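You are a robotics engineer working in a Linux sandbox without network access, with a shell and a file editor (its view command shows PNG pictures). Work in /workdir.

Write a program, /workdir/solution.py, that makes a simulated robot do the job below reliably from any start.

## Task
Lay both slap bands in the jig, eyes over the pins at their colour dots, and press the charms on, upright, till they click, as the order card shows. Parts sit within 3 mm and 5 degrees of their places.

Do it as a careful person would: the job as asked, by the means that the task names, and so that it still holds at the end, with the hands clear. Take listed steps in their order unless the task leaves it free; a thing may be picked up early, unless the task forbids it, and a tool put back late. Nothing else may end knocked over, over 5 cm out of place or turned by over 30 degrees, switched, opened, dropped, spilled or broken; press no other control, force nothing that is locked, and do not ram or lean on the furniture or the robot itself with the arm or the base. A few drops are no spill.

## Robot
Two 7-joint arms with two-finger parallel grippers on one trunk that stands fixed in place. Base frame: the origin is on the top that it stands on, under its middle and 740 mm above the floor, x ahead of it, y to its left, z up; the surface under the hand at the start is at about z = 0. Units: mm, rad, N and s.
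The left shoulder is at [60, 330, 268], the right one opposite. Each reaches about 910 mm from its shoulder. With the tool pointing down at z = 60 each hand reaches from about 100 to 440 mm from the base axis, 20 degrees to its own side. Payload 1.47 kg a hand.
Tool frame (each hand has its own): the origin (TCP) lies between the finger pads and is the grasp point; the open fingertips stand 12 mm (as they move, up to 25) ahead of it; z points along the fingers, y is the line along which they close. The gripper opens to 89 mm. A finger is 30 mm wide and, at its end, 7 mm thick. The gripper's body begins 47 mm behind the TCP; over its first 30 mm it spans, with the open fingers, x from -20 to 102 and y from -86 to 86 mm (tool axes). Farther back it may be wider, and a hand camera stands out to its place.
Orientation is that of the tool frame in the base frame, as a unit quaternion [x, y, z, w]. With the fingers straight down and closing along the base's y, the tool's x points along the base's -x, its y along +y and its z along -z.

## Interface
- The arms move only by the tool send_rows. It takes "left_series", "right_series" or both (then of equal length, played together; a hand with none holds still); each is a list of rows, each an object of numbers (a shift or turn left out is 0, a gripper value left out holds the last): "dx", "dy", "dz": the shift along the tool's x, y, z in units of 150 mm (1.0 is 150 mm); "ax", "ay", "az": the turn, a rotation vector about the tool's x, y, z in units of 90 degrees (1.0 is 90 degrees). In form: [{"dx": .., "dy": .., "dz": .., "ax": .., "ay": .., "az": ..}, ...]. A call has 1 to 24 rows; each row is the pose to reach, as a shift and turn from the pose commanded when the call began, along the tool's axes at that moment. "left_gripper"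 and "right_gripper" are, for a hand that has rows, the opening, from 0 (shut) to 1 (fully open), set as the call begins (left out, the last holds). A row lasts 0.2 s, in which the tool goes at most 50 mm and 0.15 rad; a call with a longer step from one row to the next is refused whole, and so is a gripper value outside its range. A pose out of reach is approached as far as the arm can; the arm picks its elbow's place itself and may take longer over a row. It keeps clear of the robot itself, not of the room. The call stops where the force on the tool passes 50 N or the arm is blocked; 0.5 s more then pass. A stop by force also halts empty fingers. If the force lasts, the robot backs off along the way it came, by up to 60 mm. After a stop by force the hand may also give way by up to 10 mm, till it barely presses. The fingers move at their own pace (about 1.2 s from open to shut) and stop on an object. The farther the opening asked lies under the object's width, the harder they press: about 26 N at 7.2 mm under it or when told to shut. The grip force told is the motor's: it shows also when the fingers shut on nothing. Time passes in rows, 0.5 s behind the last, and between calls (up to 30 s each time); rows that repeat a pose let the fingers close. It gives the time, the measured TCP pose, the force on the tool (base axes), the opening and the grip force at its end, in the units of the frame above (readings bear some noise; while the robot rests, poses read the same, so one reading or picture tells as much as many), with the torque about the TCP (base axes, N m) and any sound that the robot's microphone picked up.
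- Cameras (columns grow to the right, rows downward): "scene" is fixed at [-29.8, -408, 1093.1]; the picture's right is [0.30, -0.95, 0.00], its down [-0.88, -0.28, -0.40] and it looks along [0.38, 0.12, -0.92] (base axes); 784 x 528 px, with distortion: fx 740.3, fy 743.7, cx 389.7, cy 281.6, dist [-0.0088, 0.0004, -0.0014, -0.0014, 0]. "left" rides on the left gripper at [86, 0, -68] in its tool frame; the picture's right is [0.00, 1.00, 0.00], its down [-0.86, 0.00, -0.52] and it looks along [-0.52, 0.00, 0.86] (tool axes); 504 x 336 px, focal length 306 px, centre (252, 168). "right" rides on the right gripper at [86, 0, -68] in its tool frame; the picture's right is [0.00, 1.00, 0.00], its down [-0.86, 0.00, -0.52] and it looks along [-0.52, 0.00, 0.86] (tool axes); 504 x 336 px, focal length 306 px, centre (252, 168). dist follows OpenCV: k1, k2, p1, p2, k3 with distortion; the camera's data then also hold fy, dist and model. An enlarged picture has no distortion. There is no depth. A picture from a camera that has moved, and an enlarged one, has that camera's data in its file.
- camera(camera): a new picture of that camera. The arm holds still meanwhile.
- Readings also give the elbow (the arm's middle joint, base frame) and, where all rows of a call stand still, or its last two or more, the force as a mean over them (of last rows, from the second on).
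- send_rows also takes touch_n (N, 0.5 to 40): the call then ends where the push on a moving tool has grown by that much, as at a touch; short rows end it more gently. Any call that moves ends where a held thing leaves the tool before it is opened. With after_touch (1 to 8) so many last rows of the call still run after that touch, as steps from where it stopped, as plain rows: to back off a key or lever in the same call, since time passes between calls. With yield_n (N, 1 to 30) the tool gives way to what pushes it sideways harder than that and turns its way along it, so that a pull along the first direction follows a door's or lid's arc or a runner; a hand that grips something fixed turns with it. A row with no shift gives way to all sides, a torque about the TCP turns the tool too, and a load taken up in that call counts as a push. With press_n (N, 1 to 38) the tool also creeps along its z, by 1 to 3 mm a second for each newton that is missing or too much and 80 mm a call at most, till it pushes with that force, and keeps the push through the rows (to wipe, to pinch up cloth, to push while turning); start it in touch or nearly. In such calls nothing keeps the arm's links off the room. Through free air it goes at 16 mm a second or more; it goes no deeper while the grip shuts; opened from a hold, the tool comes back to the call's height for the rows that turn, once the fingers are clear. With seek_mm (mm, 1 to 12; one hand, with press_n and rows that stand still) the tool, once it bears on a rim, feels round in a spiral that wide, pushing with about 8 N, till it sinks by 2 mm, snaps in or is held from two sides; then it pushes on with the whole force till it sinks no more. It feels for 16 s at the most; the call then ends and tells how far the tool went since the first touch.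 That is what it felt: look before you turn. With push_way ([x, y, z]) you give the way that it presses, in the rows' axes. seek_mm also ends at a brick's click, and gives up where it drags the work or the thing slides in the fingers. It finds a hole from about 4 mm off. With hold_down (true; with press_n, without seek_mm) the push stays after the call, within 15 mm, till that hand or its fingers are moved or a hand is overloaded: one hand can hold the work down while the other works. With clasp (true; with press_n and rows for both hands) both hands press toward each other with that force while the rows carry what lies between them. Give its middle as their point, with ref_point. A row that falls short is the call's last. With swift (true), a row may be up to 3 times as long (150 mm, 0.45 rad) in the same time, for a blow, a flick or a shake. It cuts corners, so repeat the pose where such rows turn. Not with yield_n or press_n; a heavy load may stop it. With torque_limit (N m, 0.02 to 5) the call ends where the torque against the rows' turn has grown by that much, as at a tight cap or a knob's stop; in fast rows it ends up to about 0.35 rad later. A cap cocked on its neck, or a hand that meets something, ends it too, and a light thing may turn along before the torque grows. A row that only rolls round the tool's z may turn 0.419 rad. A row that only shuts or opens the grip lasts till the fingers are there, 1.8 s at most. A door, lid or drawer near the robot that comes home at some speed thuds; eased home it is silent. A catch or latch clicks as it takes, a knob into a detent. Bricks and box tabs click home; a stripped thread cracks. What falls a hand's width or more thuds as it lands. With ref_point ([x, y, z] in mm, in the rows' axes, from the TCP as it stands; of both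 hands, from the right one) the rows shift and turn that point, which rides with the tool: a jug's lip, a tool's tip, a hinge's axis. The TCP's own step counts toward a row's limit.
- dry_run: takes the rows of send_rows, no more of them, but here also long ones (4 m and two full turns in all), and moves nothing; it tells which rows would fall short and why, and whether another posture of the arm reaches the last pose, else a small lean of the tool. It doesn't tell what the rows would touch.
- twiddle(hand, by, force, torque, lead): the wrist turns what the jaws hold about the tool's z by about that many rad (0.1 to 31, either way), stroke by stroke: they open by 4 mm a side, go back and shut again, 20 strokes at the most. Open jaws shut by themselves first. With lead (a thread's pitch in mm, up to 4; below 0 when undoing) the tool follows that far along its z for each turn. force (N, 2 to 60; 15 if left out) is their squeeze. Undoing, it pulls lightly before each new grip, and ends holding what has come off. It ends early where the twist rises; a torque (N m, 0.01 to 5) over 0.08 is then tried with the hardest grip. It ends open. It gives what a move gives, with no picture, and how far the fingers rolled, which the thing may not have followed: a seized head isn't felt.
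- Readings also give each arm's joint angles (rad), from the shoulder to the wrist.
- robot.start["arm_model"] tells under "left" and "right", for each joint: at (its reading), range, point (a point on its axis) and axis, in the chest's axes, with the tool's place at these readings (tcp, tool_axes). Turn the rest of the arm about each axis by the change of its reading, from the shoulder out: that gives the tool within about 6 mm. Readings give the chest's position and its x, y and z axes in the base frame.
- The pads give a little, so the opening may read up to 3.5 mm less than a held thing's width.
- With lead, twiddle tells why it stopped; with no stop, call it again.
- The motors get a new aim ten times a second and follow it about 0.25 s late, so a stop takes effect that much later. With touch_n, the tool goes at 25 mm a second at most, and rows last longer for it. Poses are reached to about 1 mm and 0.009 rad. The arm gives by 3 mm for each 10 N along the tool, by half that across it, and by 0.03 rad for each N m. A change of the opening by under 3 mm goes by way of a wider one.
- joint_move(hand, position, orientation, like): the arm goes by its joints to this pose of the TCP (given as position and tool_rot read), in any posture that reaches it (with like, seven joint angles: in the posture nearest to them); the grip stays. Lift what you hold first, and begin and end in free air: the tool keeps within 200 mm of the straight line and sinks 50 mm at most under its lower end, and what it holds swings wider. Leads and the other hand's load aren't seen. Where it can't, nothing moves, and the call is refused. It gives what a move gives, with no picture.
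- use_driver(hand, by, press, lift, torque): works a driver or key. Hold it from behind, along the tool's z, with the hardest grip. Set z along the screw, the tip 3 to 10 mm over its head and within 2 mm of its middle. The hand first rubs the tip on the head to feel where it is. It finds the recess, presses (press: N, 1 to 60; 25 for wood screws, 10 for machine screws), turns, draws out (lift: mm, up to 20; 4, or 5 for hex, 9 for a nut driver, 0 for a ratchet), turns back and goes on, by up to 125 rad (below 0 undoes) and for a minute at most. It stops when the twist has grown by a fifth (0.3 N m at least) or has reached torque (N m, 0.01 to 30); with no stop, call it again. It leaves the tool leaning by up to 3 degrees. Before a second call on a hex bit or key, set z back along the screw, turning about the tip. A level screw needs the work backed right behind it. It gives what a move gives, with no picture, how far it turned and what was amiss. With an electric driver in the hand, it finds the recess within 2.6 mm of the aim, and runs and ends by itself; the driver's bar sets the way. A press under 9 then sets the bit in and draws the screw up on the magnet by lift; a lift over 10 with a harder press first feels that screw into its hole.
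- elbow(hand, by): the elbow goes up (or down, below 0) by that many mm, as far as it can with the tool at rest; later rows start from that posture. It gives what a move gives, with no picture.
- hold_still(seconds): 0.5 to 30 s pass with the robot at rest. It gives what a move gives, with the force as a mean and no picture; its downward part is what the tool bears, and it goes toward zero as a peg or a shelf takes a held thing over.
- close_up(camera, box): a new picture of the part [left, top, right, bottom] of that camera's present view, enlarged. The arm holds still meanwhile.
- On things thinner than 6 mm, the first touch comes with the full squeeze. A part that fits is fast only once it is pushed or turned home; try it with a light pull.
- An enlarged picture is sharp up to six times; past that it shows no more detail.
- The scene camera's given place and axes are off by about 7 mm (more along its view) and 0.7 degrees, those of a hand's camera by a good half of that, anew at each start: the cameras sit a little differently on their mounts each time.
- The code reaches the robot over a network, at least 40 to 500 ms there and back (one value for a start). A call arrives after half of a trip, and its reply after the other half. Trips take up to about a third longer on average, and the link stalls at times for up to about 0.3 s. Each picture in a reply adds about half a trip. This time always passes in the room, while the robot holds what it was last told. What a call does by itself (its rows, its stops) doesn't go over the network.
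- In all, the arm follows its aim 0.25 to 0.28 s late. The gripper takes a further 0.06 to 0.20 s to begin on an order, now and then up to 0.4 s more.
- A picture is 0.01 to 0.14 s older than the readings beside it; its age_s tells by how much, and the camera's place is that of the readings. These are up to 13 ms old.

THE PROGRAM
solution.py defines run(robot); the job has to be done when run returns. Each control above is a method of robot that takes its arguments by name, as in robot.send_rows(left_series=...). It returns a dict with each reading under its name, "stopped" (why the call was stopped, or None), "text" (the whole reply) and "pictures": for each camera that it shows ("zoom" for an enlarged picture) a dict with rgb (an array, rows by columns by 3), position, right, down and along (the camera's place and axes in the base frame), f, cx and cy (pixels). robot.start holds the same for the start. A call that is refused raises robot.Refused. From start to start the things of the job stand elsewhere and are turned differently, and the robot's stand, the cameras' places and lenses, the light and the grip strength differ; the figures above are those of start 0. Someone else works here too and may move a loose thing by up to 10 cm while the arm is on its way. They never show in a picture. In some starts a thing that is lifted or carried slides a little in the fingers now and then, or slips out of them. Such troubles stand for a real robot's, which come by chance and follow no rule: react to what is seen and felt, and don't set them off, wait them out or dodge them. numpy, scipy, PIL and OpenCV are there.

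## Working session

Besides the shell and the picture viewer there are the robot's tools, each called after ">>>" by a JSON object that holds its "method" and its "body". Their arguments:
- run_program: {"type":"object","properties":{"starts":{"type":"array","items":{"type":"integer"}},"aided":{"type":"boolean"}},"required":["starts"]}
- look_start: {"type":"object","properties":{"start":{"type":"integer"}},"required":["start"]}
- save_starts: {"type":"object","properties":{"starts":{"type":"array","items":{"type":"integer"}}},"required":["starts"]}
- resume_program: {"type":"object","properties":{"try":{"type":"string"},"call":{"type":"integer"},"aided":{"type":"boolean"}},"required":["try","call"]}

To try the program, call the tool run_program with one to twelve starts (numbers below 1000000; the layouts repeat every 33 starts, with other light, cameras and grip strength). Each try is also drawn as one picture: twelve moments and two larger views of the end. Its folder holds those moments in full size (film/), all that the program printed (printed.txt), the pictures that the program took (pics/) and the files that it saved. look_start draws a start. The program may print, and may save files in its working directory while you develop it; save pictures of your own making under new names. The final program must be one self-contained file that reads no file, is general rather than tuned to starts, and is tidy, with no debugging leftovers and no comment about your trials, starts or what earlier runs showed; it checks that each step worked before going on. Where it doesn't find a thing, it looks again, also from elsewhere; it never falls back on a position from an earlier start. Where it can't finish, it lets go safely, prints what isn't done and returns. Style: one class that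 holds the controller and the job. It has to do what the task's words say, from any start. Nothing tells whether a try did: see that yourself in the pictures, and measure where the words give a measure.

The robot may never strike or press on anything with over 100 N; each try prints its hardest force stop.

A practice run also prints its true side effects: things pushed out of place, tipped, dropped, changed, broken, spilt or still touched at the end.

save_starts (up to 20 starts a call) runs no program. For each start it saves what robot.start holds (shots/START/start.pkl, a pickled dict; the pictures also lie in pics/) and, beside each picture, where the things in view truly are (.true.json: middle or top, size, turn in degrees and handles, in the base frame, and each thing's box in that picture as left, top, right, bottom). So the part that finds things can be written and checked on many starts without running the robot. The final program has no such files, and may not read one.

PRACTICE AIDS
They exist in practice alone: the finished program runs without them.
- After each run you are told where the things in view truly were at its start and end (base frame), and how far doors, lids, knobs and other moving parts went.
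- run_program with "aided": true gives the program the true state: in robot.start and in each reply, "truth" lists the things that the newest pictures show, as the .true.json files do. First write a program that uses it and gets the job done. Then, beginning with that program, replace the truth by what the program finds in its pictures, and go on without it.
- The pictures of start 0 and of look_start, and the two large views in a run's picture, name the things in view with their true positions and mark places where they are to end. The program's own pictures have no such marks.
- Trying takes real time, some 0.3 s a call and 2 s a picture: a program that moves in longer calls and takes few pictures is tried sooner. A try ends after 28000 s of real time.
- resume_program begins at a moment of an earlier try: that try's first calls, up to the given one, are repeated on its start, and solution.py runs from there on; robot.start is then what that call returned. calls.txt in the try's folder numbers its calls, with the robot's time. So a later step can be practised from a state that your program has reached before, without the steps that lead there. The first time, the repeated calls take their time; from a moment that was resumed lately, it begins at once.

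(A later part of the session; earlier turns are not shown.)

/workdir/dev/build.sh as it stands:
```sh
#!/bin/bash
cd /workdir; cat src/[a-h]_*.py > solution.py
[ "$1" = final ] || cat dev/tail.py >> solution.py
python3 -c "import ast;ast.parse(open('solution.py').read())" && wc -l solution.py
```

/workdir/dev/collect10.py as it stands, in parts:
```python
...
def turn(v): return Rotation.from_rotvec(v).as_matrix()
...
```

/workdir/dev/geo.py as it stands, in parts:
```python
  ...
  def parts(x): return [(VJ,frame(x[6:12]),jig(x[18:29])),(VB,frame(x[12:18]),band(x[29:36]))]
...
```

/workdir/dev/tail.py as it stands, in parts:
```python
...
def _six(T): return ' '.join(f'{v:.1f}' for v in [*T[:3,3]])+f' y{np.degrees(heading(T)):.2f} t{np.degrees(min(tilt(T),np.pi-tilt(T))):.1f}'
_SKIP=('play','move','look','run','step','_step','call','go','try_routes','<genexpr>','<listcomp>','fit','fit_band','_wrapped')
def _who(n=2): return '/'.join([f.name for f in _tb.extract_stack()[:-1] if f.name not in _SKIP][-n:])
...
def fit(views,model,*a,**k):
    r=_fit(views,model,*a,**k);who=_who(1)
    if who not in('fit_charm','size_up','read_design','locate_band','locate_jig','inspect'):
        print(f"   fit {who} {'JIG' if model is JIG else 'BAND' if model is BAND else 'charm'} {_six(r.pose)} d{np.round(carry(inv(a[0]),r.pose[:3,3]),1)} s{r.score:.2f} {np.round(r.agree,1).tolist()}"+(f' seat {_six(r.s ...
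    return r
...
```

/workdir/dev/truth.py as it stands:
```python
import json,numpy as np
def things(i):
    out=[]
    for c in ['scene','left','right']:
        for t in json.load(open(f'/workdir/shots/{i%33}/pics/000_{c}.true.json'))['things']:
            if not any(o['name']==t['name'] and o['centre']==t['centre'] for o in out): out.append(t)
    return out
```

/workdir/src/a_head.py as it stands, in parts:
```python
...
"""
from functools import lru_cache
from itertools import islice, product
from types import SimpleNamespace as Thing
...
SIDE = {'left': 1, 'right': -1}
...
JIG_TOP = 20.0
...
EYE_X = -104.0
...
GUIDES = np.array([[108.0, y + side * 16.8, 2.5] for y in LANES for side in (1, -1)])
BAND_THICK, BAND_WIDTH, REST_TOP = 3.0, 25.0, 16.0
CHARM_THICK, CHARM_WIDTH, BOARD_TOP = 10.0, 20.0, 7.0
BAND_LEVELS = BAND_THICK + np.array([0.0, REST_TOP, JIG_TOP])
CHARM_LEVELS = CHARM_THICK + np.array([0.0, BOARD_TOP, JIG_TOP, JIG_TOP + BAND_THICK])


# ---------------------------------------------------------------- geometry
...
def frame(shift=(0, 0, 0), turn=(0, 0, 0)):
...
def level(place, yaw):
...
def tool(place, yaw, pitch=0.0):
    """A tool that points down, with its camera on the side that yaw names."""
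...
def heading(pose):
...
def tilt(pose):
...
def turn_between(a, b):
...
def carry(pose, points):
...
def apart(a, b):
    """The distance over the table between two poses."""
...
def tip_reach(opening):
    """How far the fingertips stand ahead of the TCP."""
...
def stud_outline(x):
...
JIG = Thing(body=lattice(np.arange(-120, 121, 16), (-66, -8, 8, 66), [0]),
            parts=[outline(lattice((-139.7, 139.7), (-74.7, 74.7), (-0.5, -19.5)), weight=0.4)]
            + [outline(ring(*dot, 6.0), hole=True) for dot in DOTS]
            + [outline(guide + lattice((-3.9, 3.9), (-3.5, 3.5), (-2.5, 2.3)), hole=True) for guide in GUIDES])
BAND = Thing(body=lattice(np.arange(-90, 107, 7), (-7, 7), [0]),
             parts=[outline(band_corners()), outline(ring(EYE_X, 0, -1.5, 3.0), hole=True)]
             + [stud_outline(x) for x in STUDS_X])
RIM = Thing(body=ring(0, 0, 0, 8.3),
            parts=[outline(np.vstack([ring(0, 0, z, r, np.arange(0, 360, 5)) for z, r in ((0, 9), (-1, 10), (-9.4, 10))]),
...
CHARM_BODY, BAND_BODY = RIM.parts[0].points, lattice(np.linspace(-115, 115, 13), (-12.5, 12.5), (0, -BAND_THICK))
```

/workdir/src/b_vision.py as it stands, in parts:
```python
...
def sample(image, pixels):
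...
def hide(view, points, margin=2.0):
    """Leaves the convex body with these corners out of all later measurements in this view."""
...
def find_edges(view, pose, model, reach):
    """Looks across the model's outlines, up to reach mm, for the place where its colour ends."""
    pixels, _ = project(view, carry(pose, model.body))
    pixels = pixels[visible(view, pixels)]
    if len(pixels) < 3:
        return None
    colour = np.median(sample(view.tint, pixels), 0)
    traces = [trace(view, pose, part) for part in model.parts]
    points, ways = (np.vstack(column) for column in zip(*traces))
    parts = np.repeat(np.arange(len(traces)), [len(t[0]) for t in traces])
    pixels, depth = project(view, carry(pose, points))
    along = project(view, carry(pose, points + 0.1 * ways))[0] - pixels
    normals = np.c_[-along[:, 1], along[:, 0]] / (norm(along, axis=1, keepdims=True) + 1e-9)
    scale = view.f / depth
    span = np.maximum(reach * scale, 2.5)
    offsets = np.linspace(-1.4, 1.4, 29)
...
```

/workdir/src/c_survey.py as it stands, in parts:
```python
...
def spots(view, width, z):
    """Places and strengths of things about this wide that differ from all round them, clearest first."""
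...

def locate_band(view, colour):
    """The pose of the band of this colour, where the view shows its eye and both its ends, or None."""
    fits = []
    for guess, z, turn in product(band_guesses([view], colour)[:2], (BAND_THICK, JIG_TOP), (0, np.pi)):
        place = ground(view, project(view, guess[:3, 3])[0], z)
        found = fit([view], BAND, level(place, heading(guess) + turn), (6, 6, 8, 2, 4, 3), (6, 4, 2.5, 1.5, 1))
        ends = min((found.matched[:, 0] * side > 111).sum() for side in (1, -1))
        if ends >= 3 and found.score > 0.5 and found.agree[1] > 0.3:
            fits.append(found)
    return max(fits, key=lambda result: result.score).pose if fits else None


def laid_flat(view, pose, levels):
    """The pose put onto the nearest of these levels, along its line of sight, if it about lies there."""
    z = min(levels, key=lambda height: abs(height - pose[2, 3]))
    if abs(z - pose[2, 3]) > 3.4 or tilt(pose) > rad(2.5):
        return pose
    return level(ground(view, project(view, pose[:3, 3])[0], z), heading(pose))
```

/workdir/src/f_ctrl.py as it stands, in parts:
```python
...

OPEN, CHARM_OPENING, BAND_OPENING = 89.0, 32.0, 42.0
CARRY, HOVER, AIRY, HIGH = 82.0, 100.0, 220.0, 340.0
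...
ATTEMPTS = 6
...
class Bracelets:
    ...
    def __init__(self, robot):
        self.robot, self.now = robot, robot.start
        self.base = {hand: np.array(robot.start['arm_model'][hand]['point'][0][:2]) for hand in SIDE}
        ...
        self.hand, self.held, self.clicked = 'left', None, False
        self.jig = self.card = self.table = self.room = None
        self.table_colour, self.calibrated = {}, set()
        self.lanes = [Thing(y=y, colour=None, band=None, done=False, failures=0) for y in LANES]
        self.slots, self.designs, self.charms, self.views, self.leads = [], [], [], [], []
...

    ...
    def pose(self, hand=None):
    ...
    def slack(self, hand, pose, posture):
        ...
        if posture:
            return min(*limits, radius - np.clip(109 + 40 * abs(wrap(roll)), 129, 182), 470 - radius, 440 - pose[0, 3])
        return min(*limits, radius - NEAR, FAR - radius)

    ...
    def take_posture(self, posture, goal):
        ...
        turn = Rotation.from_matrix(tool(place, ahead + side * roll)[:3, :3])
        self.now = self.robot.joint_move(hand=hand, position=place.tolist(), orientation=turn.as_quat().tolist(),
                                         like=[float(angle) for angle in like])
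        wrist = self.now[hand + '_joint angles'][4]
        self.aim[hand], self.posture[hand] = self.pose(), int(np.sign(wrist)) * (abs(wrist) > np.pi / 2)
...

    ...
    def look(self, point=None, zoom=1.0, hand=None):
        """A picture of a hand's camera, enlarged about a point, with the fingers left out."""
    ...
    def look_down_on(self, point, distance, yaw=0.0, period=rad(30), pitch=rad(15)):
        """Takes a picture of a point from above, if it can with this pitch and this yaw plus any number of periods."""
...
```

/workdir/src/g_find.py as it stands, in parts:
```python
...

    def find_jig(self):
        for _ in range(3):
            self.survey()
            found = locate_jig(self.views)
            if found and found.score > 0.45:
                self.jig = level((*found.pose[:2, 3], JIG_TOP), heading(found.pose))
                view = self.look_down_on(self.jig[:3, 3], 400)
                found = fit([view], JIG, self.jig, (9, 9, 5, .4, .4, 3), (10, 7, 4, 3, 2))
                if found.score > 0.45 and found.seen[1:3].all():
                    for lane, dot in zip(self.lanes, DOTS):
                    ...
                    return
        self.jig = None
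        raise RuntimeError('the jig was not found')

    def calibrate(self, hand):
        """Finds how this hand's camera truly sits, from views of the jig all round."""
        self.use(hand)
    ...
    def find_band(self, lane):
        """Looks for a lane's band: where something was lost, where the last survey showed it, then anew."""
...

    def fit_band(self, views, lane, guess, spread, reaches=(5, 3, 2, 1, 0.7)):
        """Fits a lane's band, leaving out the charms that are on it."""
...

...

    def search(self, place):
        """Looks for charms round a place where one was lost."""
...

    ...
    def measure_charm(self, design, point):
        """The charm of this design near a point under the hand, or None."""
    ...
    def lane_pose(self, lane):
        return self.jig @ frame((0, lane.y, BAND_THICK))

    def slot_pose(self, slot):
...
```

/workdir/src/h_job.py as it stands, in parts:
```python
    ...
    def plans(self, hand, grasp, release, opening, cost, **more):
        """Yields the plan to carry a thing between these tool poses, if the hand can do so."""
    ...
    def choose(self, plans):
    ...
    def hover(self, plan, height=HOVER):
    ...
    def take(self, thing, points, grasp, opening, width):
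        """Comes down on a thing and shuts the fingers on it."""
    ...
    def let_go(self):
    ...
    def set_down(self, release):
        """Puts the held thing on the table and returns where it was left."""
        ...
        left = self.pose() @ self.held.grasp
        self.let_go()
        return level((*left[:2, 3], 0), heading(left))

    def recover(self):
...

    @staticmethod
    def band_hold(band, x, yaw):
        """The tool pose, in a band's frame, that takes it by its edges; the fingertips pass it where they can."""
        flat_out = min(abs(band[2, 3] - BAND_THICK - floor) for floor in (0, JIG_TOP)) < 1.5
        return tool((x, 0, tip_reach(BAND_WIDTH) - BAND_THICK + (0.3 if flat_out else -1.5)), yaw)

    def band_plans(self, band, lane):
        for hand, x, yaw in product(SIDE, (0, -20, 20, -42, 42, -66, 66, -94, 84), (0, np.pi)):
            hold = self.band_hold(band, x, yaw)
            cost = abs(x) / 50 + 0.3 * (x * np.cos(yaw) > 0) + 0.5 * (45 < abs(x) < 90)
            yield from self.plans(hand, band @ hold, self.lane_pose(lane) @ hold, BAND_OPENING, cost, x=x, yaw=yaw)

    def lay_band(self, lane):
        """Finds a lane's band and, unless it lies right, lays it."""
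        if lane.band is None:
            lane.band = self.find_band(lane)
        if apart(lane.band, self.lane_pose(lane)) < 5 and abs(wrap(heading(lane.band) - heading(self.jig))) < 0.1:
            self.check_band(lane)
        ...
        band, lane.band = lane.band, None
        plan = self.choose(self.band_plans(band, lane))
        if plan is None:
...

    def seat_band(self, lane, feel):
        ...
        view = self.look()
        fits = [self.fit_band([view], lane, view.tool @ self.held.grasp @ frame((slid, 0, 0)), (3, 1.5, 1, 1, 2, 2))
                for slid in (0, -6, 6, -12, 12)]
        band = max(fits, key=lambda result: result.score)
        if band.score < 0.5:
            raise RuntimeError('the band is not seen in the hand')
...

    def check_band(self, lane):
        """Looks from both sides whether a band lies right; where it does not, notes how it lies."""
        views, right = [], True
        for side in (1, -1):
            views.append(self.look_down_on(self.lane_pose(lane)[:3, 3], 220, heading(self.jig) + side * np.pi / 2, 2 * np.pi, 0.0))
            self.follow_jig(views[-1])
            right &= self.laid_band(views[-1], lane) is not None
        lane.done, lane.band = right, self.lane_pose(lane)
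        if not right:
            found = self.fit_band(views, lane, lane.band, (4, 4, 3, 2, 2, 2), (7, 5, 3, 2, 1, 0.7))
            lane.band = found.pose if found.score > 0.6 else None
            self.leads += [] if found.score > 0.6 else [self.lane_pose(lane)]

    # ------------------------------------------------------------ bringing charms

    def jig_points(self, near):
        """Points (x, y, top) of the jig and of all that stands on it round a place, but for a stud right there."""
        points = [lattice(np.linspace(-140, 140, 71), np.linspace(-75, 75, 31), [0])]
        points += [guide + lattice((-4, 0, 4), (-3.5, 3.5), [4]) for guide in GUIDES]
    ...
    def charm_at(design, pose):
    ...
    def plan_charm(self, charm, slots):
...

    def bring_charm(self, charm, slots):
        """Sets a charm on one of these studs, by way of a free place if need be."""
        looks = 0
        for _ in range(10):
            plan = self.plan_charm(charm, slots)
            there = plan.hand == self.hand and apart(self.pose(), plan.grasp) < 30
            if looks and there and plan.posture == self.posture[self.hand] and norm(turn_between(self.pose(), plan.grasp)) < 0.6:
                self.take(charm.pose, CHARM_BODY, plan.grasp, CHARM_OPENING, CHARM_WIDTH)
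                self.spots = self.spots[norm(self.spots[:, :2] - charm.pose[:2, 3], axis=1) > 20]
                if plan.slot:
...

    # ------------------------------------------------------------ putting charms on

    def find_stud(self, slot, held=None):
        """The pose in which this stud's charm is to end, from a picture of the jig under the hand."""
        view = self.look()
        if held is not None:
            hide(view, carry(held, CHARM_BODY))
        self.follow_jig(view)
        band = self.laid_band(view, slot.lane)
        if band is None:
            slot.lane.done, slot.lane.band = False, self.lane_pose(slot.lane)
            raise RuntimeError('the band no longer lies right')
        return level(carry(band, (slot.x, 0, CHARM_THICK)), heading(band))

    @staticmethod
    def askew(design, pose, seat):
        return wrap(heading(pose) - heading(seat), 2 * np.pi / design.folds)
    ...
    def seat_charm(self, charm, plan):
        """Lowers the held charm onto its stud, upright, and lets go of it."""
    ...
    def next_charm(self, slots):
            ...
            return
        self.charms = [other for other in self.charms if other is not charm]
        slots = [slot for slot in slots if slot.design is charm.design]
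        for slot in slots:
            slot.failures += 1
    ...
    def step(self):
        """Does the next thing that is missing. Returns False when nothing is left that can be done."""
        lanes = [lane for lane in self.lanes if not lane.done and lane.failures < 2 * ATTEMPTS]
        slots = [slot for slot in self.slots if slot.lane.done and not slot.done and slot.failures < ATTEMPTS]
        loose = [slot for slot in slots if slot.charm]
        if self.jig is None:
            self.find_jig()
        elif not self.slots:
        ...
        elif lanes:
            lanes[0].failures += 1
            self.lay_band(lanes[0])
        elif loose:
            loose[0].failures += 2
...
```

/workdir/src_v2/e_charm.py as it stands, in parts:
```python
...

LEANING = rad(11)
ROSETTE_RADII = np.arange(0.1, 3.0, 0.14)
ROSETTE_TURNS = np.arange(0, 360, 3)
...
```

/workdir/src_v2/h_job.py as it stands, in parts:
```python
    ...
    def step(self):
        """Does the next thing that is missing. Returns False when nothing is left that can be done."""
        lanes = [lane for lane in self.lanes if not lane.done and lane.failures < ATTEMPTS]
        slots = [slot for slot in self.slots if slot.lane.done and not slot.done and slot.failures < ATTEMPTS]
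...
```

View /workdir/v/a.png

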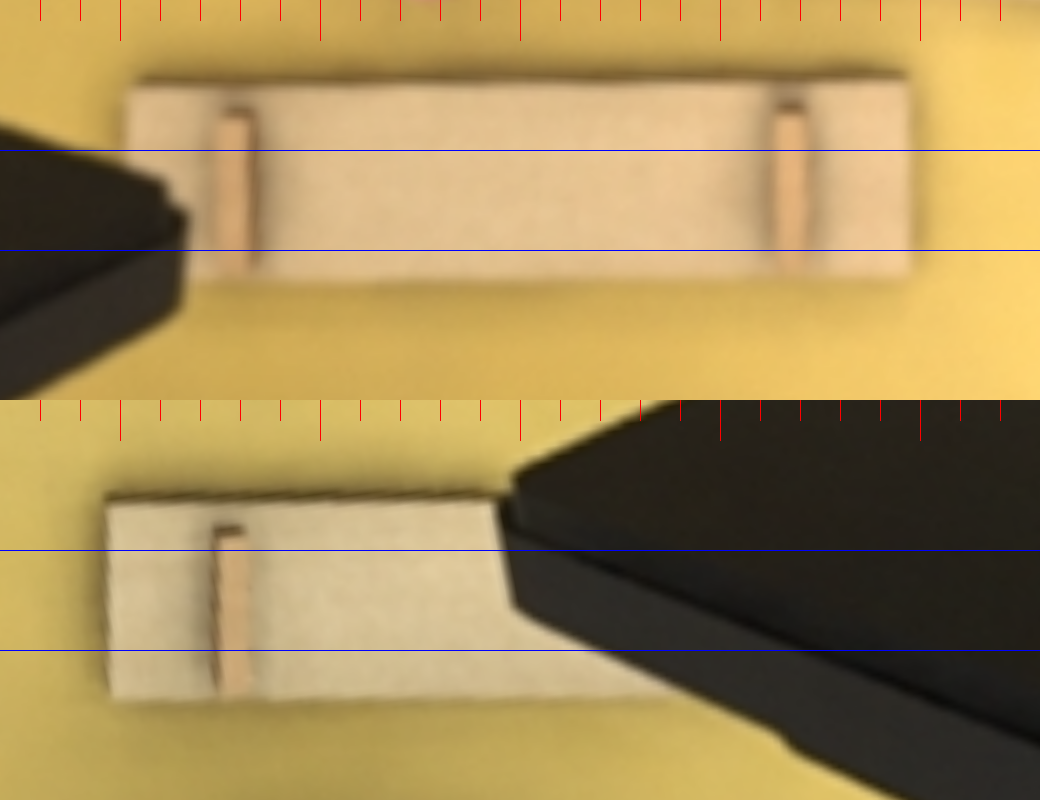

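```bash
cd /workdir; cp -r src src_v3; cat > /tmp/ed.py <<'E'
def sub(f,a,b,n=1):
    f='/workdir/src/'+f;s=open(f).read(); assert s.count(a)==n,(f,a,s.count(a)); open(f,'w').write(s.replace(a,b))
def between(f,a,b,new):
    f='/workdir/src/'+f;s=open(f).read(); assert s.count(a)==1,(f,a,s.count(a));i=s.index(a);j=s.index(b,i+1) if b else len(s);open(f,'w').write(s[:i]+new+s[j:])
E
python3 - <<'E'
exec(open('/tmp/ed.py').read())
# models
sub('a_head.py',"""RIM = Thing(body""","""LAID_BAND = Thing(body=BAND.body, parts=[BAND.parts[0], stud_outline(EYE_X), *BAND.parts[2:]])
RIM = Thing(body""")
sub('a_head.py',"""BAND_THICK, BAND_WIDTH, REST_TOP = 3.0, 25.0, 16.0
""","""BAND_THICK, BAND_WIDTH, REST_TOP, RIDGE_X = 3.0, 25.0, 16.0, 70.0
""")
sub('b_vision.py',"""    if len(pixels) < 3:
        return None
    colour = np.median(sample(view.tint, pixels), 0)
""","""    colour = getattr(model, 'colour', None)
    if len(pixels) >= (3 if colour is None else 10):
        colour = np.median(sample(view.tint, pixels), 0)
    if colour is None:
        return None
""")
sub('c_survey.py',"""        ends = min((found.matched[:, 0] * side > 111).sum() for side in (1, -1))
        if ends >= 3 and found.score > 0.5 and found.agree[1] > 0.3:
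            fits.append(found)
""","""        if shows_ends(found) and found.score > 0.5 and found.agree[1] > 0.3:
            fits.append(found)
""")
sub('c_survey.py','''def locate_band(view, colour):''','''def shows_ends(band):
    """Whether a band's fit rests on both its ends, without which it could be off by a stud."""
    return all((band.matched[:, 0] * side > 111).sum() >= 3 for side in (1, -1))


def locate_band(view, colour):''')
sub('c_survey.py',"""    if abs(z - pose[2, 3]) > 3.4 or tilt(pose) > rad(2.5):""","""    if abs(z - pose[2, 3]) > 3.4 or abs(pose[2, 0]) > rad(2) or tilt(pose) > LEANING:""")
sub('e_charm.py',"LEANING = rad(11)\n","")
sub('a_head.py',"CHARM_LEVELS = CHARM_THICK + np.array([0.0, BOARD_TOP, JIG_TOP, JIG_TOP + BAND_THICK])\n","CHARM_LEVELS = CHARM_THICK + np.array([0.0, BOARD_TOP, JIG_TOP, JIG_TOP + BAND_THICK])\nLEANING = rad(11)\n")
# controller
sub('f_ctrl.py',"89.0, 32.0, 42.0","89.0, 32.0, 36.0")
sub('f_ctrl.py',"470 - radius","420 - radius")
sub('f_ctrl.py',"""        self.jig = self.card = self.table = self.room = None
""","""        self.jig, self.jig_known = None, False
        self.card = self.table = self.room = None
""")
sub('f_ctrl.py',"band=None, done=False, failures=0","band=None, laid=False, done=False, failures=0")
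sub('f_ctrl.py',"""        self.now = self.robot.joint_move(hand=hand, position=place.tolist(), orientation=turn.as_quat().tolist(),
                                         like=[float(angle) for angle in like])
""","""        for _ in range(10):
            with suppress(self.robot.Refused):
                self.now = self.robot.joint_move(hand=hand, position=place.tolist(), orientation=turn.as_quat().tolist(),
                                                 like=[float(angle) for angle in like])
                break
""")
sub('a_head.py',"from functools import lru_cache\n","from contextlib import suppress\nfrom functools import lru_cache\n")
# finding
sub('g_find.py',"""                    self.jig = level((*found.pose[:2, 3], JIG_TOP), heading(found.pose))
                    return
        self.jig = None
        raise""","""                    self.note_jig(found.pose)
                    return
        raise""")
sub('g_find.py',"""                self.jig = level((*found.pose[:2, 3], JIG_TOP), heading(found.pose))
                view = self.look_down_on(self.jig[:3, 3], 400)
                found = fit([view], JIG, self.jig, (9, 9, 5, .4, .4, 3), (10, 7, 4, 3, 2))
""","""                guess = level((*found.pose[:2, 3], JIG_TOP), heading(found.pose))
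                view = self.look_down_on(guess[:3, 3], 400)
                found = fit([view], JIG, guess, (9, 9, 5, .4, .4, 3), (10, 7, 4, 3, 2))
""")
sub('g_find.py',"""    def find_jig(self):
        for _ in range(3):
""","""    def note_jig(self, pose):
        self.jig, self.jig_known = level((*pose[:2, 3], JIG_TOP), heading(pose)), True

    def find_jig(self):
        for lane in self.lanes:
            lane.done = False
        for _ in range(3):
""")
sub('g_find.py',"""            self.jig = None
            raise RuntimeError('the jig was not where it had been seen')
        self.seat[hand] = found.seat
        self.jig = level((*found.pose[:2, 3], JIG_TOP), heading(found.pose))
""","""            self.jig_known = False
            raise RuntimeError('the jig was not where it had been seen')
        self.seat[hand] = found.seat
        self.note_jig(found.pose)
""")
between('g_find.py',"    def fit_band(self","    def search(self",'''    def fit_band(self, views, lane, guess, spread, reaches=(5, 3, 2, 1, 0.7), model=BAND):
        """Fits a lane's band, leaving out the charms that are on it."""
        views = [Thing(**{**vars(view), 'clear': view.clear.copy()}) for view in views]
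        for view, slot in product(views, self.slots):
            if slot.charm and slot.lane is lane:
                hide(view, carry(guess @ frame((slot.x, 0, CHARM_THICK)), CHARM_BODY), 1.0)
        return fit(views, Thing(**vars(model), colour=lane.colour), guess, spread, reaches)

    def follow_jig(self, view):
        """Updates the jig's pose, for it slides under small pushes."""
        for reaches in ((3, 2, 1, 0.7), (12, 8, 5, 3, 2, 1, 0.7)):
            found = fit([view], JIG, self.jig, (reaches[0], reaches[0], .3, .1, .1, reaches[0] / 3), reaches)
            if found.score > 0.55:
                self.note_jig(found.pose)
                return
        self.jig_known = False
        raise RuntimeError('the jig is no longer where it was seen')

    def laid_band(self, view, lane):
        """Fits a band that is thought to lie flat in its lane."""
        return self.fit_band([view], lane, self.lane_pose(lane), (2, 2, .2, .1, .1, 1), (4, 2.5, 1.5, 1, 0.7), LAID_BAND)

''')
sub('g_find.py',"""        return self.jig @ frame((0, lane.y, BAND_THICK))
""","""        return self.jig @ frame((0, lane.y, BAND_THICK))
""")
# job
between('h_job.py',"    @staticmethod\n    def band_hold","        plan = self.choose(self.band_plans",'''    @staticmethod
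    def band_hold(band, x, yaw):
        """The tool pose, in a band's frame, that takes it by its edges; the fingertips pass it where they can."""
        backed = abs(abs(x) - RIDGE_X) < 22 or min(abs(band[2, 3] - BAND_THICK - floor) for floor in (0, JIG_TOP)) < 1.5
        return tool((x, 0, tip_reach(BAND_WIDTH) - BAND_THICK - (0.9 if backed else 2.3)), yaw)

    def band_plans(self, band, lane):
        for hand, x, yaw in product(SIDE, (0, -20, 20, -44, 44, -70, 70, -94, 84), (0, np.pi)):
            hold = self.band_hold(band, x, yaw)
            cost = abs(x) / 50 + 0.3 * (x * np.cos(yaw) > 0) + 0.8 * (abs(abs(x) - RIDGE_X) < 22)
            yield from self.plans(hand, band @ hold, self.lane_pose(lane) @ hold, BAND_OPENING, cost, x=x, yaw=yaw)

    def lay_band(self, lane):
        """Finds a lane's band, takes it by its edges and lays it."""
        band, lane.band = self.find_band(lane) if lane.band is None else lane.band, None
        band = level(band[:3, 3], heading(band)) if abs(band[2, 0]) < rad(2) and tilt(band) < LEANING else band
''')
sub('h_job.py',"""        self.let_go()
        lane.band = self.lane_pose(lane)
""","""        lane.laid = True
        self.let_go()
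""")
sub('h_job.py',"""        fits = [self.fit_band([view], lane, view.tool @ self.held.grasp @ frame((slid, 0, 0)), (3, 1.5, 1, 1, 2, 2))
                for slid in (0, -6, 6, -12, 12)]
        band = max(fits, key=lambda result: result.score)
""","""        guess = view.tool @ self.held.grasp
        fits = [self.fit_band([view], lane, guess @ frame((slid, 0, 0)), (3, 1.5, 1, .4, 2, 2)) for slid in (0, -6, 6, -12, 12)]
        band = max(fits, key=lambda result: result.score - apart(result.pose, guess) / 100)
""")
between('h_job.py',"    def check_band(self","    # ------------------------------------------------------------ bringing charms",'''    def check_band(self, lane):
        """Looks from both sides whether a band lies right; where it does not, notes how it lies."""
        views, right, ends = [], True, np.array([(EYE_X, 0, 0), (GUIDES[0, 0], 0, 0)])
        for side in (1, -1):
            views.append(self.look_down_on(self.lane_pose(lane)[:3, 3], 220, heading(self.jig) + side * np.pi / 2, 2 * np.pi, 0.0))
            self.follow_jig(views[-1])
            found = self.laid_band(views[-1], lane)
            misses = carry(inv(self.lane_pose(lane)) @ found.pose, ends) - ends
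            right &= found.score > 0.45 and shows_ends(found) and np.abs(misses[:, :2]).max() < 2.0
        lane.laid = lane.done = right
        if not right:
            found = self.fit_band(views, lane, self.lane_pose(lane), (4, 4, 3, 2, 2, 2), (7, 5, 3, 2, 1, 0.7))
            if found.score > 0.6 and shows_ends(found):
                lane.band = found.pose
            else:
                self.leads.append(self.lane_pose(lane))

''')
between('h_job.py',"    def bring_charm(self","    # ------------------------------------------------------------ putting charms on",'''    def forget(self, charm):
        self.charms = [other for other in self.charms if other is not charm]
        self.spots = self.spots[norm(self.spots[:, :2] - charm.pose[:2, 3], axis=1) > 20]

    def bring_charm(self, charm, slots):
        """Sets a charm on one of these studs, by way of a free place if need be."""
        looks = 0
        for _ in range(10):
            plan = self.plan_charm(charm, slots)
            there = plan.hand == self.hand and plan.posture == self.posture[self.hand] and apart(self.pose(), plan.grasp) < 30
            if looks and there and norm(turn_between(self.pose(), plan.grasp)) < 0.6:
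                self.forget(charm)
                self.take(charm.pose, CHARM_BODY, plan.grasp, CHARM_OPENING, CHARM_WIDTH)
                if plan.slot:
                    self.seat_charm(charm, plan)
                    return
                charm, looks = self.charm_at(charm.design, self.set_down(plan.release)), 0
                self.charms.append(charm)
                continue
            self.hover(plan)
            if looks < 2:
                self.forget(charm)
                expected, charm, looks = charm.pose, self.measure_charm(charm.design, charm.pose[:3, 3]), looks + 1
                if charm is None:
                    self.leads.append(expected)
                    raise RuntimeError('a charm is no longer where it was seen')
                for slot in self.slots:
                    if slot.design is charm.design and not slot.charm and apart(self.slot_pose(slot), charm.pose) < 2.5:
                        slot.charm, self.clicked = charm, False
                        return
                self.charms.append(charm)
        raise RuntimeError('the charm could not be brought into a good grasp')

''')
between('h_job.py',"    def find_stud(self","    @staticmethod\n    def askew",'''    def find_stud(self, slot, held=None):
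        """The pose in which this stud's charm is to end, from a picture of its band under the hand."""
        view = self.look()
        if held is not None:
            hide(view, carry(held, CHARM_BODY))
        found = self.laid_band(view, slot.lane)
        seat = level(carry(found.pose, (slot.x, 0, CHARM_THICK)), heading(found.pose))
        if found.score < 0.45 or apart(seat, self.slot_pose(slot)) > 4:
            slot.lane.done = False
            raise RuntimeError('the band is not seen in its place')
        self.note_jig(frame(0.5 * (seat - self.slot_pose(slot))[:3, 3]) @ self.jig)
        return seat

''')
sub('h_job.py',"""        self.charms = [other for other in self.charms if other is not charm]
        slots = [slot for slot in slots if slot.design is charm.design]
""","""        slots = [slot for slot in slots if slot.design is charm.design]
""")
sub('h_job.py',"        if self.jig is None:\n","        if not self.jig_known:\n")
sub('h_job.py',"""            lanes[0].failures += 1
            self.lay_band(lanes[0])
""","""            lanes[0].failures += not lanes[0].laid
            (self.check_band if lanes[0].laid else self.lay_band)(lanes[0])
""")
sub('h_job.py',"lane.failures < 2 * ATTEMPTS","lane.failures < ATTEMPTS")
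E
sed -i "s/'fit','fit_band','_wrapped'/'fit','fit_band','laid_band','_wrapped','<module>'/; s/'BAND' if model is BAND else/'BAND' if hasattr(model,'colour') else/" dev/tail.py; sed -i "s/'locate_jig','inspect')/'locate_jig','inspect')/" dev/tail.py; dev/build.sh
```

```text
1700 solution.py
```

```bash
cd /workdir; python3 - <<'E'
exec(open('/tmp/ed.py').read())
sub('h_job.py',"if not lane.done and lane.failures < ATTEMPTS]","if not lane.done and (lane.laid or lane.failures < ATTEMPTS)]")
E
dev/build.sh; python3 dev/t_plan.py | cut -c1-90 | grep -E "NONE|x-?(44|70|84|94)"
cat > dev/an.py <<'E'
import sys,re,glob
for d in sorted(glob.glob(f'/workdir/runs/{sys.argv[1]}_start*')):
    L=open(d+'/log.txt').read().split('\n')
    T='\n'.join(L)
    c=lambda p:len(re.findall(p,T))
    ask=[abs(float(x)) for x in re.findall(r'askew(-?[\d.]+)',T)]
    fs=[float(x) for x in re.findall(r'fit find_stud BAND .* s([\d.]+) ',T)]
    print('==',d.split('/')[-1],L[-2],'|',L[-3][:60],f"| survey {c('   survey ')} joint {c('JOINT')} refused {c('REFUSED')} relay {c('bring_charm/set_down')} seek {c('seek_mm')} press {c('fasten/press .*touch_n')} twist {c('torque_limit')} bandtry {c('seat_band .*touch_n')} chkF {c('check_band False')} pop {c('pop')} minstud {min(fs,default=0)}")
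    for i,l in enumerate(L):
        if l.startswith(('Setback','While','BUG')): print('    ',i+1,l[:100])
E
```

```text
1700 solution.py
0 ['l0 x0 c0.6', 'l0 x0 c0.0', 'r0 x44 c1.4', 'r0 x0 c0.0'] [7, 7, 7, 28, 28, 28, 4, 62, 2
19 ['r0 x44 c1.1', 'r0 x44 c1.1', 'r1 x70 c3.3', 'r1 x70 c3.3'] [59, 26, 28, 28, 28, 28, 4
21 ['l0 x44 c1.2', 'l0 x44 c1.2', 'r-1 x0 c0.8', 'r-1 x0 c0.8'] [58, 23, 23, 23, 23, 23, 3
```

>>> {"method": "run_program", "body": {"starts": [42,47,52,67,33,46,54,41]}}

```text
start 42: the program ran to its end; ended at 811 s after 814 calls; force stops 0; side effects: none; picture: runs/017_start42/film.png
truly, at the start (base frame, mm): band jig middle [303.0, -150.0, 14.0], turned -90.0 degrees; slap band middle [214.0, 166.0, 18.0], turned -87.0 degrees; slap band middle [225.0, -472.0, 18.0], turned -93.0 degrees; heart charm middle [310.0, -581.0, 5.0], turned 81.0 degrees; letter a charm middle [469.0, -535.0, 12.0], turned -1.0 degrees; letter m charm middle [357.0, 207.0, 12.0], turned -130.0 degrees; letter a charm middle [297.0, -496.0, 5.0], turned -110.0 degrees; letter n charm middle [485.0, -62.0, 5.0], turned -70.0 degrees; heart charm middle [492.0, -415.0, 12.0], turned 66.0 degrees; star charm middle [310.0, 141.0, 12.0], turned -87.0 degrees; letter b charm middle [447.0, -600.0, 9.0], turned 40.0 degrees; letter r charm middle [520.0, 77.0, 5.0], turned 46.0 degrees; letter a charm middle [421.0, -471.0, 12.0], turned -57.0 degrees; letter v charm middle [303.0, 208.0, 12.0], turned -64.0 degrees; letter o charm middle [412.0, -420.0, 12.0], turned -35.0 degrees; star charm middle [285.0, 96.0, 12.0], turned -159.0 degrees
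truly, at the end (base frame, mm): band jig middle [303.0, -150.0, 14.0], turned -90.0 degrees; slap band middle [339.0, -151.0, 22.0], turned -90.0 degrees; slap band middle [267.0, -151.0, 22.0], turned -90.0 degrees; heart charm middle [339.0, -243.0, 28.0], turned -90.0 degrees; letter m charm middle [339.0, -159.0, 28.0], turned -90.0 degrees; letter a charm middle [267.0, -159.0, 28.0], turned -90.0 degrees; letter m charm middle [339.0, -103.0, 28.0], turned -90.0 degrees; letter a charm middle [339.0, -131.0, 28.0], turned -90.0 degrees; letter n charm middle [339.0, -215.0, 28.0], turned 88.0 degrees; heart charm middle [339.0, -75.0, 28.0], turned -90.0 degrees; star charm middle [310.0, 141.0, 12.0], turned -87.0 degrees; letter b charm middle [267.0, -103.0, 28.0], turned -90.0 degrees; letter r charm middle [267.0, -131.0, 28.0], turned -90.0 degrees; letter a charm middle [339.0, -187.0, 28.0], turned -89.0 degrees; letter v charm middle [267.0, -187.0, 28.0], turned -91.0 degrees; letter o charm middle [267.0, -215.0, 28.0], turned 84.0 degrees
Setback: the charm has shifted in the fingers
Setback: the charm has shifted in the fingers
Setback: the charm has shifted in the fingers
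Setback: the charm has shifted in the fingers
Setback: the charm has shifted in the fingers
Setback: the charm has shifted in the fingers
Not done: charm 1 of band 2, charm 7 of band 2
real 1439 sim 811.1

start 47: the program ran to its end; ended at 1098 s after 718 calls; force stops 0; side effects: none; picture: runs/017_start47/film.png
truly, at the start (base frame, mm): band jig middle [274.0, -243.0, 14.0], turned -171.0 degrees; slap band middle [147.0, -16.0, 18.0], turned -84.0 degrees; slap band middle [119.0, -529.0, 18.0], turned -62.0 degrees; heart charm middle [460.0, -584.0, 5.0], turned -40.0 degrees; letter m charm middle [559.0, 125.0, 5.0], turned 95.0 degrees; letter a charm middle [383.0, -601.0, 12.0], turned -159.0 degrees; letter m charm middle [379.0, 220.0, 12.0], turned -160.0 degrees; letter a charm middle [312.0, -587.0, 12.0], turned -78.0 degrees; letter n charm middle [373.0, -80.0, 5.0], turned -112.0 degrees; heart charm middle [473.0, -539.0, 5.0], turned -77.0 degrees; star charm middle [346.0, 128.0, 12.0], turned -32.0 degrees; letter b charm middle [362.0, -714.0, 5.0], turned -42.0 degrees; letter r charm middle [481.0, 72.0, 5.0], turned -91.0 degrees; letter a charm middle [317.0, -537.0, 12.0], turned -74.0 degrees; letter v charm middle [321.0, 169.0, 12.0], turned 66.0 degrees; letter o charm middle [325.0, -465.0, 12.0], turned 120.0 degrees
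truly, at the end (base frame, mm): band jig middle [276.0, -244.0, 14.0], turned -171.0 degrees; slap band middle [281.0, -280.0, 22.0], turned -171.0 degrees; slap band middle [271.0, -209.0, 22.0], turned -171.0 degrees; heart charm middle [356.0, -269.0, 28.0], turned -170.0 degrees; letter m charm middle [273.0, -281.0, 28.0], turned -171.0 degrees; letter a charm middle [263.0, -210.0, 28.0], turned -171.0 degrees; letter m charm middle [329.0, -273.0, 28.0], turned -171.0 degrees; letter a charm middle [301.0, -277.0, 28.0], turned -171.0 degrees; letter n charm middle [218.0, -290.0, 28.0], turned -171.0 degrees; heart charm middle [190.0, -294.0, 28.0], turned -171.0 degrees; star charm middle [346.0, -197.0, 28.0], turned -27.0 degrees; letter b charm middle [318.0, -202.0, 28.0], turned 9.0 degrees; letter r charm middle [291.0, -206.0, 28.0], turned -171.0 degrees; letter a charm middle [246.0, -286.0, 28.0], turned -171.0 degrees; letter v charm middle [235.0, -214.0, 28.0], turned -170.0 degrees; letter o charm middle [208.0, -219.0, 28.0], turned -169.0 degrees
Setback: the jig is no longer where it was seen
Setback: the thing is not in the fingers
Both bands are laid and all charms are on.
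real 1775 sim 1097.8

start 52: the program ran to its end; ended at 885 s after 917 calls; force stops 0; side effects: none; picture: runs/017_start52/film.png
truly, at the start (base frame, mm): band jig middle [307.0, -114.0, 14.0], turned -178.0 degrees; slap band middle [236.0, 296.0, 18.0], turned -85.0 degrees; slap band middle [200.0, -369.0, 18.0], turned -101.0 degrees; heart charm middle [525.0, -443.0, 5.0], turned 136.0 degrees; letter m charm middle [420.0, 426.0, 5.0], turned -152.0 degrees; letter a charm middle [366.0, -422.0, 12.0], turned 6.0 degrees; letter m charm middle [441.0, 329.0, 5.0], turned -23.0 degrees; letter a charm middle [291.0, -423.0, 12.0], turned 50.0 degrees; letter n charm middle [335.0, 28.0, 5.0], turned -39.0 degrees; heart charm middle [395.0, -313.0, 12.0], turned -69.0 degrees; star charm middle [329.0, 239.0, 12.0], turned -44.0 degrees; letter b charm middle [391.0, -554.0, 5.0], turned 93.0 degrees; letter r charm middle [523.0, 244.0, 5.0], turned 5.0 degrees; letter a charm middle [331.0, -351.0, 12.0], turned -81.0 degrees; letter v charm middle [296.0, 323.0, 12.0], turned 174.0 degrees; letter o charm middle [343.0, -300.0, 12.0], turned -58.0 degrees
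truly, at the end (base frame, mm): band jig middle [309.0, -117.0, 14.0], turned -176.0 degrees; slap band middle [311.0, -153.0, 22.0], turned -176.0 degrees; slap band middle [307.0, -81.0, 22.0], turned -176.0 degrees; heart charm middle [219.0, -159.0, 28.0], turned -176.0 degrees; letter m charm middle [359.0, -151.0, 28.0], turned -176.0 degrees; letter a charm middle [331.0, -152.0, 28.0], turned -176.0 degrees; letter m charm middle [424.0, 226.0, 10.0], turned -90.0 degrees; letter a charm middle [275.0, -156.0, 28.0], turned -176.0 degrees; letter n charm middle [247.0, -157.0, 28.0], turned 6.0 degrees; heart charm middle [387.0, -149.0, 28.0], turned -176.0 degrees; star charm middle [215.0, -86.0, 28.0], turned -104.0 degrees; letter b charm middle [354.0, -78.0, 28.0], turned -176.0 degrees; letter r charm middle [326.0, -80.0, 28.0], turned -176.0 degrees; letter a charm middle [299.0, -81.0, 28.0], turned -175.0 degrees; letter v charm middle [271.0, -83.0, 28.0], turned -177.0 degrees; letter o charm middle [243.0, -85.0, 28.0], turned 4.0 degrees
Setback: the charm did not go down over its stud
Setback: the thing slipped out of the fingers
Not done: charm 4 of band 1
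real 1780 sim 884.8

start 67: the program ran to its end; ended at 1060 s after 838 calls; force stops 0; side effects: none; picture: runs/017_start67/film.png
truly, at the start (base frame, mm): band jig middle [279.0, -133.0, 14.0], turned -173.0 degrees; slap band middle [215.0, 153.0, 18.0], turned -69.0 degrees; slap band middle [182.0, -408.0, 18.0], turned -83.0 degrees; heart charm middle [483.0, -634.0, 5.0], turned 14.0 degrees; letter m charm middle [437.0, 268.0, 5.0], turned -10.0 degrees; letter a charm middle [400.0, -567.0, 12.0], turned 117.0 degrees; letter m charm middle [410.0, 322.0, 5.0], turned -43.0 degrees; letter a charm middle [351.0, -511.0, 12.0], turned -63.0 degrees; letter n charm middle [485.0, 44.0, 5.0], turned 161.0 degrees; heart charm middle [408.0, -406.0, 12.0], turned -74.0 degrees; star charm middle [312.0, 160.0, 12.0], turned -179.0 degrees; letter r charm middle [601.0, 89.0, 5.0], turned 8.0 degrees; letter a charm middle [342.0, -461.0, 12.0], turned -59.0 degrees; letter v charm middle [359.0, 254.0, 12.0], turned -86.0 degrees; letter o charm middle [352.0, -407.0, 12.0], turned -57.0 degrees; star charm middle [307.0, 100.0, 12.0], turned -149.0 degrees
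truly, at the end (base frame, mm): band jig middle [279.0, -133.0, 14.0], turned -173.0 degrees; slap band middle [282.0, -168.0, 22.0], turned -173.0 degrees; slap band middle [274.0, -96.0, 22.0], turned -173.0 degrees; heart charm middle [191.0, -179.0, 28.0], turned -173.0 degrees; letter m charm middle [274.0, -169.0, 28.0], turned -175.0 degrees; letter a charm middle [400.0, -567.0, 12.0], turned 117.0 degrees; letter m charm middle [330.0, -162.0, 28.0], turned -173.0 degrees; letter a charm middle [351.0, -511.0, 12.0], turned -63.0 degrees; letter n charm middle [219.0, -175.0, 28.0], turned -174.0 degrees; heart charm middle [358.0, -159.0, 28.0], turned -173.0 degrees; star charm middle [183.0, -107.0, 28.0], turned -174.0 degrees; letter b charm middle [322.0, -91.0, 28.0], turned 7.0 degrees; letter r charm middle [294.0, -94.0, 28.0], turned -174.0 degrees; letter a charm middle [266.0, -97.0, 28.0], turned -174.0 degrees; letter v charm middle [238.0, -101.0, 28.0], turned -173.0 degrees; letter o charm middle [210.0, -104.0, 28.0], turned 8.0 degrees
Setback: the thing slipped out of the fingers
Setback: the fingers came down on something
Setback: the thing slipped out of the fingers
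Setback: the thing slipped out of the fingers
Not done: charm 3 of band 1, charm 5 of band 1
real 1843 sim 1060.0

start 33: the program ran to its end; ended at 1359 s after 1351 calls; force stops 0; side effects: none; picture: runs/017_start33/film.png
truly, at the start (base frame, mm): band jig middle [260.0, -245.0, 14.0], turned 75.0 degrees; slap band middle [161.0, 47.0, 18.0], turned -62.0 degrees; slap band middle [219.0, -533.0, 18.0], turned -95.0 degrees; heart charm middle [395.0, -645.0, 12.0], turned 155.0 degrees; letter m charm middle [425.0, 218.0, 5.0], turned 164.0 degrees; letter a charm middle [452.0, -532.0, 5.0], turned 85.0 degrees; letter m charm middle [509.0, 39.0, 5.0], turned -138.0 degrees; letter a charm middle [291.0, -609.0, 10.0], turned 85.0 degrees; letter n charm middle [469.0, -144.0, 5.0], turned -148.0 degrees; heart charm middle [392.0, -505.0, 12.0], turned 10.0 degrees; star charm middle [308.0, 62.0, 12.0], turned 27.0 degrees; letter b charm middle [267.0, -713.0, 5.0], turned -75.0 degrees; letter r charm middle [459.0, -58.0, 5.0], turned 96.0 degrees; letter a charm middle [280.0, -535.0, 5.0], turned -83.0 degrees; letter v charm middle [326.0, 102.0, 12.0], turned -64.0 degrees; letter o charm middle [326.0, -498.0, 12.0], turned -45.0 degrees
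truly, at the end (base frame, mm): band jig middle [256.0, -243.0, 14.0], turned 76.0 degrees; slap band middle [221.0, -234.0, 22.0], turned 76.0 degrees; slap band middle [291.0, -252.0, 22.0], turned 76.0 degrees; heart charm middle [395.0, -645.0, 12.0], turned 155.0 degrees; letter m charm middle [223.0, -226.0, 28.0], turned 75.0 degrees; letter a charm middle [452.0, -532.0, 5.0], turned 85.0 degrees; letter m charm middle [209.0, -281.0, 28.0], turned 76.0 degrees; letter a charm middle [293.0, -244.0, 28.0], turned 75.0 degrees; letter n charm middle [237.0, -172.0, 28.0], turned -105.0 degrees; heart charm middle [392.0, -505.0, 12.0], turned 10.0 degrees; star charm middle [313.0, -163.0, 28.0], turned 4.0 degrees; letter b charm middle [279.0, -298.0, 28.0], turned 76.0 degrees; letter r charm middle [286.0, -271.0, 28.0], turned 76.0 degrees; letter a charm middle [280.0, -535.0, 5.0], turned -83.0 degrees; letter v charm middle [300.0, -217.0, 28.0], turned 76.0 degrees; letter o charm middle [307.0, -190.0, 28.0], turned 78.0 degrees
ood grasp
Setback: the charm could not be brought into a good grasp
Setback: the charm could not be brought into a good grasp
Setback: the thing is not in the fingers
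Setback: the move ended early: out of reach
Setback: a charm is no longer where it was seen
Setback: the thing slipped out of the fingers
Setback: a charm is no longer where it was seen
Setback: a charm is no longer where it was seen
Not done: charm 1 of band 1, charm 3 of band 1, charm 5 of band 1, charm 7 of band 1
real 2491 sim 1359.2

start 46: the program ran to its end; ended at 1005 s after 770 calls; force stops 0; side effects: none; picture: runs/017_start46/film.png
truly, at the start (base frame, mm): band jig middle [289.0, 278.0, 14.0], turned 173.0 degrees; slap band middle [153.0, 518.0, 18.0], turned -81.0 degrees; slap band middle [110.0, 2.0, 18.0], turned -74.0 degrees; heart charm middle [406.0, -197.0, 10.0], turned 48.0 degrees; letter m charm middle [483.0, 743.0, 5.0], turned 173.0 degrees; letter a charm middle [476.0, -92.0, 5.0], turned -149.0 degrees; letter m charm middle [493.0, 521.0, 5.0], turned -30.0 degrees; letter a charm middle [282.0, -104.0, 10.0], turned 131.0 degrees; letter n charm middle [454.0, 464.0, 5.0], turned -63.0 degrees; heart charm middle [400.0, -21.0, 12.0], turned 90.0 degrees; star charm middle [349.0, 546.0, 12.0], turned 86.0 degrees; letter b charm middle [296.0, -204.0, 10.0], turned -87.0 degrees; letter r charm middle [445.0, 508.0, 5.0], turned 159.0 degrees; letter a charm middle [316.0, -75.0, 12.0], turned -67.0 degrees; letter v charm middle [291.0, 733.0, 5.0], turned 144.0 degrees; letter o charm middle [349.0, -28.0, 12.0], turned 145.0 degrees
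truly, at the end (base frame, mm): band jig middle [291.0, 272.0, 14.0], turned 174.0 degrees; slap band middle [287.0, 237.0, 22.0], turned 174.0 degrees; slap band middle [295.0, 308.0, 22.0], turned 174.0 degrees; heart charm middle [363.0, 229.0, 28.0], turned 174.0 degrees; letter m charm middle [335.0, 232.0, 28.0], turned 174.0 degrees; letter a charm middle [287.0, 309.0, 28.0], turned 176.0 degrees; letter m charm middle [279.0, 238.0, 28.0], turned 174.0 degrees; letter a charm middle [307.0, 235.0, 28.0], turned 174.0 degrees; letter n charm middle [223.0, 243.0, 28.0], turned 174.0 degrees; heart charm middle [195.0, 246.0, 28.0], turned 174.0 degrees; star charm middle [370.0, 299.0, 28.0], turned 174.0 degrees; letter b charm middle [342.0, 303.0, 28.0], turned -6.0 degrees; letter r charm middle [315.0, 306.0, 28.0], turned 174.0 degrees; letter a charm middle [251.0, 240.0, 28.0], turned 174.0 degrees; letter v charm middle [259.0, 312.0, 28.0], turned 173.0 degrees; letter o charm middle [231.0, 315.0, 28.0], turned 176.0 degrees
Setback: no way to the next pose
Setback: the thing is not in the fingers
Setback: the thing is not in the fingers
Setback: the thing is not in the fingers
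Both bands are laid and all charms are on.
real 1753 sim 1005.0

start 54: the program ran to its end; ended at 793 s after 771 calls; force stops 0; side effects: none; picture: runs/017_start54/film.png
truly, at the start (base frame, mm): band jig middle [331.0, -163.0, 14.0], turned 39.0 degrees; slap band middle [144.0, 153.0, 18.0], turned -91.0 degrees; slap band middle [231.0, -452.0, 18.0], turned -89.0 degrees; heart charm middle [513.0, -599.0, 5.0], turned -35.0 degrees; letter m charm middle [516.0, 134.0, 5.0], turned -59.0 degrees; letter a charm middle [521.0, -492.0, 5.0], turned 91.0 degrees; letter m charm middle [364.0, 243.0, 12.0], turned -131.0 degrees; letter a charm middle [357.0, -565.0, 12.0], turned 171.0 degrees; letter n charm middle [454.0, 48.0, 5.0], turned -112.0 degrees; heart charm middle [460.0, -427.0, 5.0], turned 148.0 degrees; star charm middle [310.0, 191.0, 12.0], turned -59.0 degrees; letter r charm middle [449.0, 150.0, 5.0], turned -176.0 degrees; letter a charm middle [299.0, -464.0, 12.0], turned 130.0 degrees; letter v charm middle [227.0, 97.0, 5.0], turned 4.0 degrees; letter o charm middle [324.0, -391.0, 12.0], turned -96.0 degrees; star charm middle [326.0, 143.0, 12.0], turned -115.0 degrees
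truly, at the end (base frame, mm): band jig middle [330.0, -164.0, 14.0], turned 39.0 degrees; slap band middle [307.0, -136.0, 22.0], turned 39.0 degrees; slap band middle [352.0, -192.0, 22.0], turned 39.0 degrees; heart charm middle [379.0, -78.0, 28.0], turned 38.0 degrees; letter m charm middle [314.0, -131.0, 28.0], turned 39.0 degrees; letter a charm middle [521.0, -492.0, 5.0], turned 91.0 degrees; letter m charm middle [270.0, -166.0, 28.0], turned 39.0 degrees; letter a charm middle [357.0, -565.0, 12.0], turned 171.0 degrees; letter n charm middle [357.0, -96.0, 28.0], turned -141.0 degrees; heart charm middle [248.0, -184.0, 28.0], turned 38.0 degrees; star charm middle [424.0, -134.0, 28.0], turned -105.0 degrees; letter b charm middle [315.0, -222.0, 28.0], turned 39.0 degrees; letter r charm middle [336.0, -204.0, 28.0], turned 38.0 degrees; letter a charm middle [358.0, -187.0, 28.0], turned 39.0 degrees; letter v charm middle [380.0, -169.0, 28.0], turned 38.0 degrees; letter o charm middle [402.0, -152.0, 28.0], turned -142.0 degrees
Setback: a charm is no longer where it was seen
Not done: charm 3 of band 1, charm 5 of band 1
real 1510 sim 792.7

start 41: the program ran to its end; ended at 899 s after 637 calls; force stops 0; side effects: none; picture: runs/017_start41/film.png
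truly, at the start (base frame, mm): band jig middle [303.0, 226.0, 14.0], turned -179.0 degrees; slap band middle [172.0, 459.0, 18.0], turned -83.0 degrees; heart charm middle [544.0, -184.0, 5.0], turned 9.0 degrees; letter m charm middle [366.0, 674.0, 12.0], turned -180.0 degrees; letter a charm middle [522.0, -11.0, 5.0], turned 38.0 degrees; letter m charm middle [435.0, 577.0, 5.0], turned 98.0 degrees; letter a charm middle [355.0, -151.0, 12.0], turned -151.0 degrees; letter n charm middle [441.0, 376.0, 5.0], turned -50.0 degrees; heart charm middle [442.0, -7.0, 5.0], turned -125.0 degrees; star charm middle [291.0, 526.0, 10.0], turned 169.0 degrees; letter r charm middle [449.0, 486.0, 5.0], turned -145.0 degrees; letter a charm middle [282.0, -34.0, 5.0], turned 45.0 degrees; letter v charm middle [326.0, 602.0, 12.0], turned -64.0 degrees; letter o charm middle [307.0, 34.0, 12.0], turned 172.0 degrees; star charm middle [327.0, 478.0, 12.0], turned -153.0 degrees; letter e charm middle [379.0, 56.0, 12.0], turned -53.0 degrees
truly, at the end (base frame, mm): band jig middle [303.0, 226.0, 14.0], turned -179.0 degrees; slap band middle [303.0, 189.0, 22.0], turned -180.0 degrees; slap band middle [303.0, 261.0, 22.0], turned -180.0 degrees; heart charm middle [379.0, 190.0, 28.0], turned 180.0 degrees; letter m charm middle [351.0, 190.0, 28.0], turned -179.0 degrees; letter a charm middle [267.0, 189.0, 28.0], turned -179.0 degrees; letter m charm middle [295.0, 189.0, 28.0], turned -180.0 degrees; letter a charm middle [323.0, 190.0, 28.0], turned -180.0 degrees; letter n charm middle [239.0, 189.0, 28.0], turned -179.0 degrees; heart charm middle [211.0, 189.0, 28.0], turned -178.0 degrees; star charm middle [379.0, 262.0, 28.0], turned -180.0 degrees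; letter b charm middle [351.0, 262.0, 28.0], turned -179.0 degrees; letter r charm middle [323.0, 262.0, 28.0], turned -179.0 degrees; letter a charm middle [295.0, 261.0, 28.0], turned -179.0 degrees; letter v charm middle [267.0, 261.0, 28.0], turned -180.0 degrees; letter o charm middle [239.0, 261.0, 28.0], turned -179.0 degrees

Both bands are laid and all charms are on.
real 1463 sim 898.4
```

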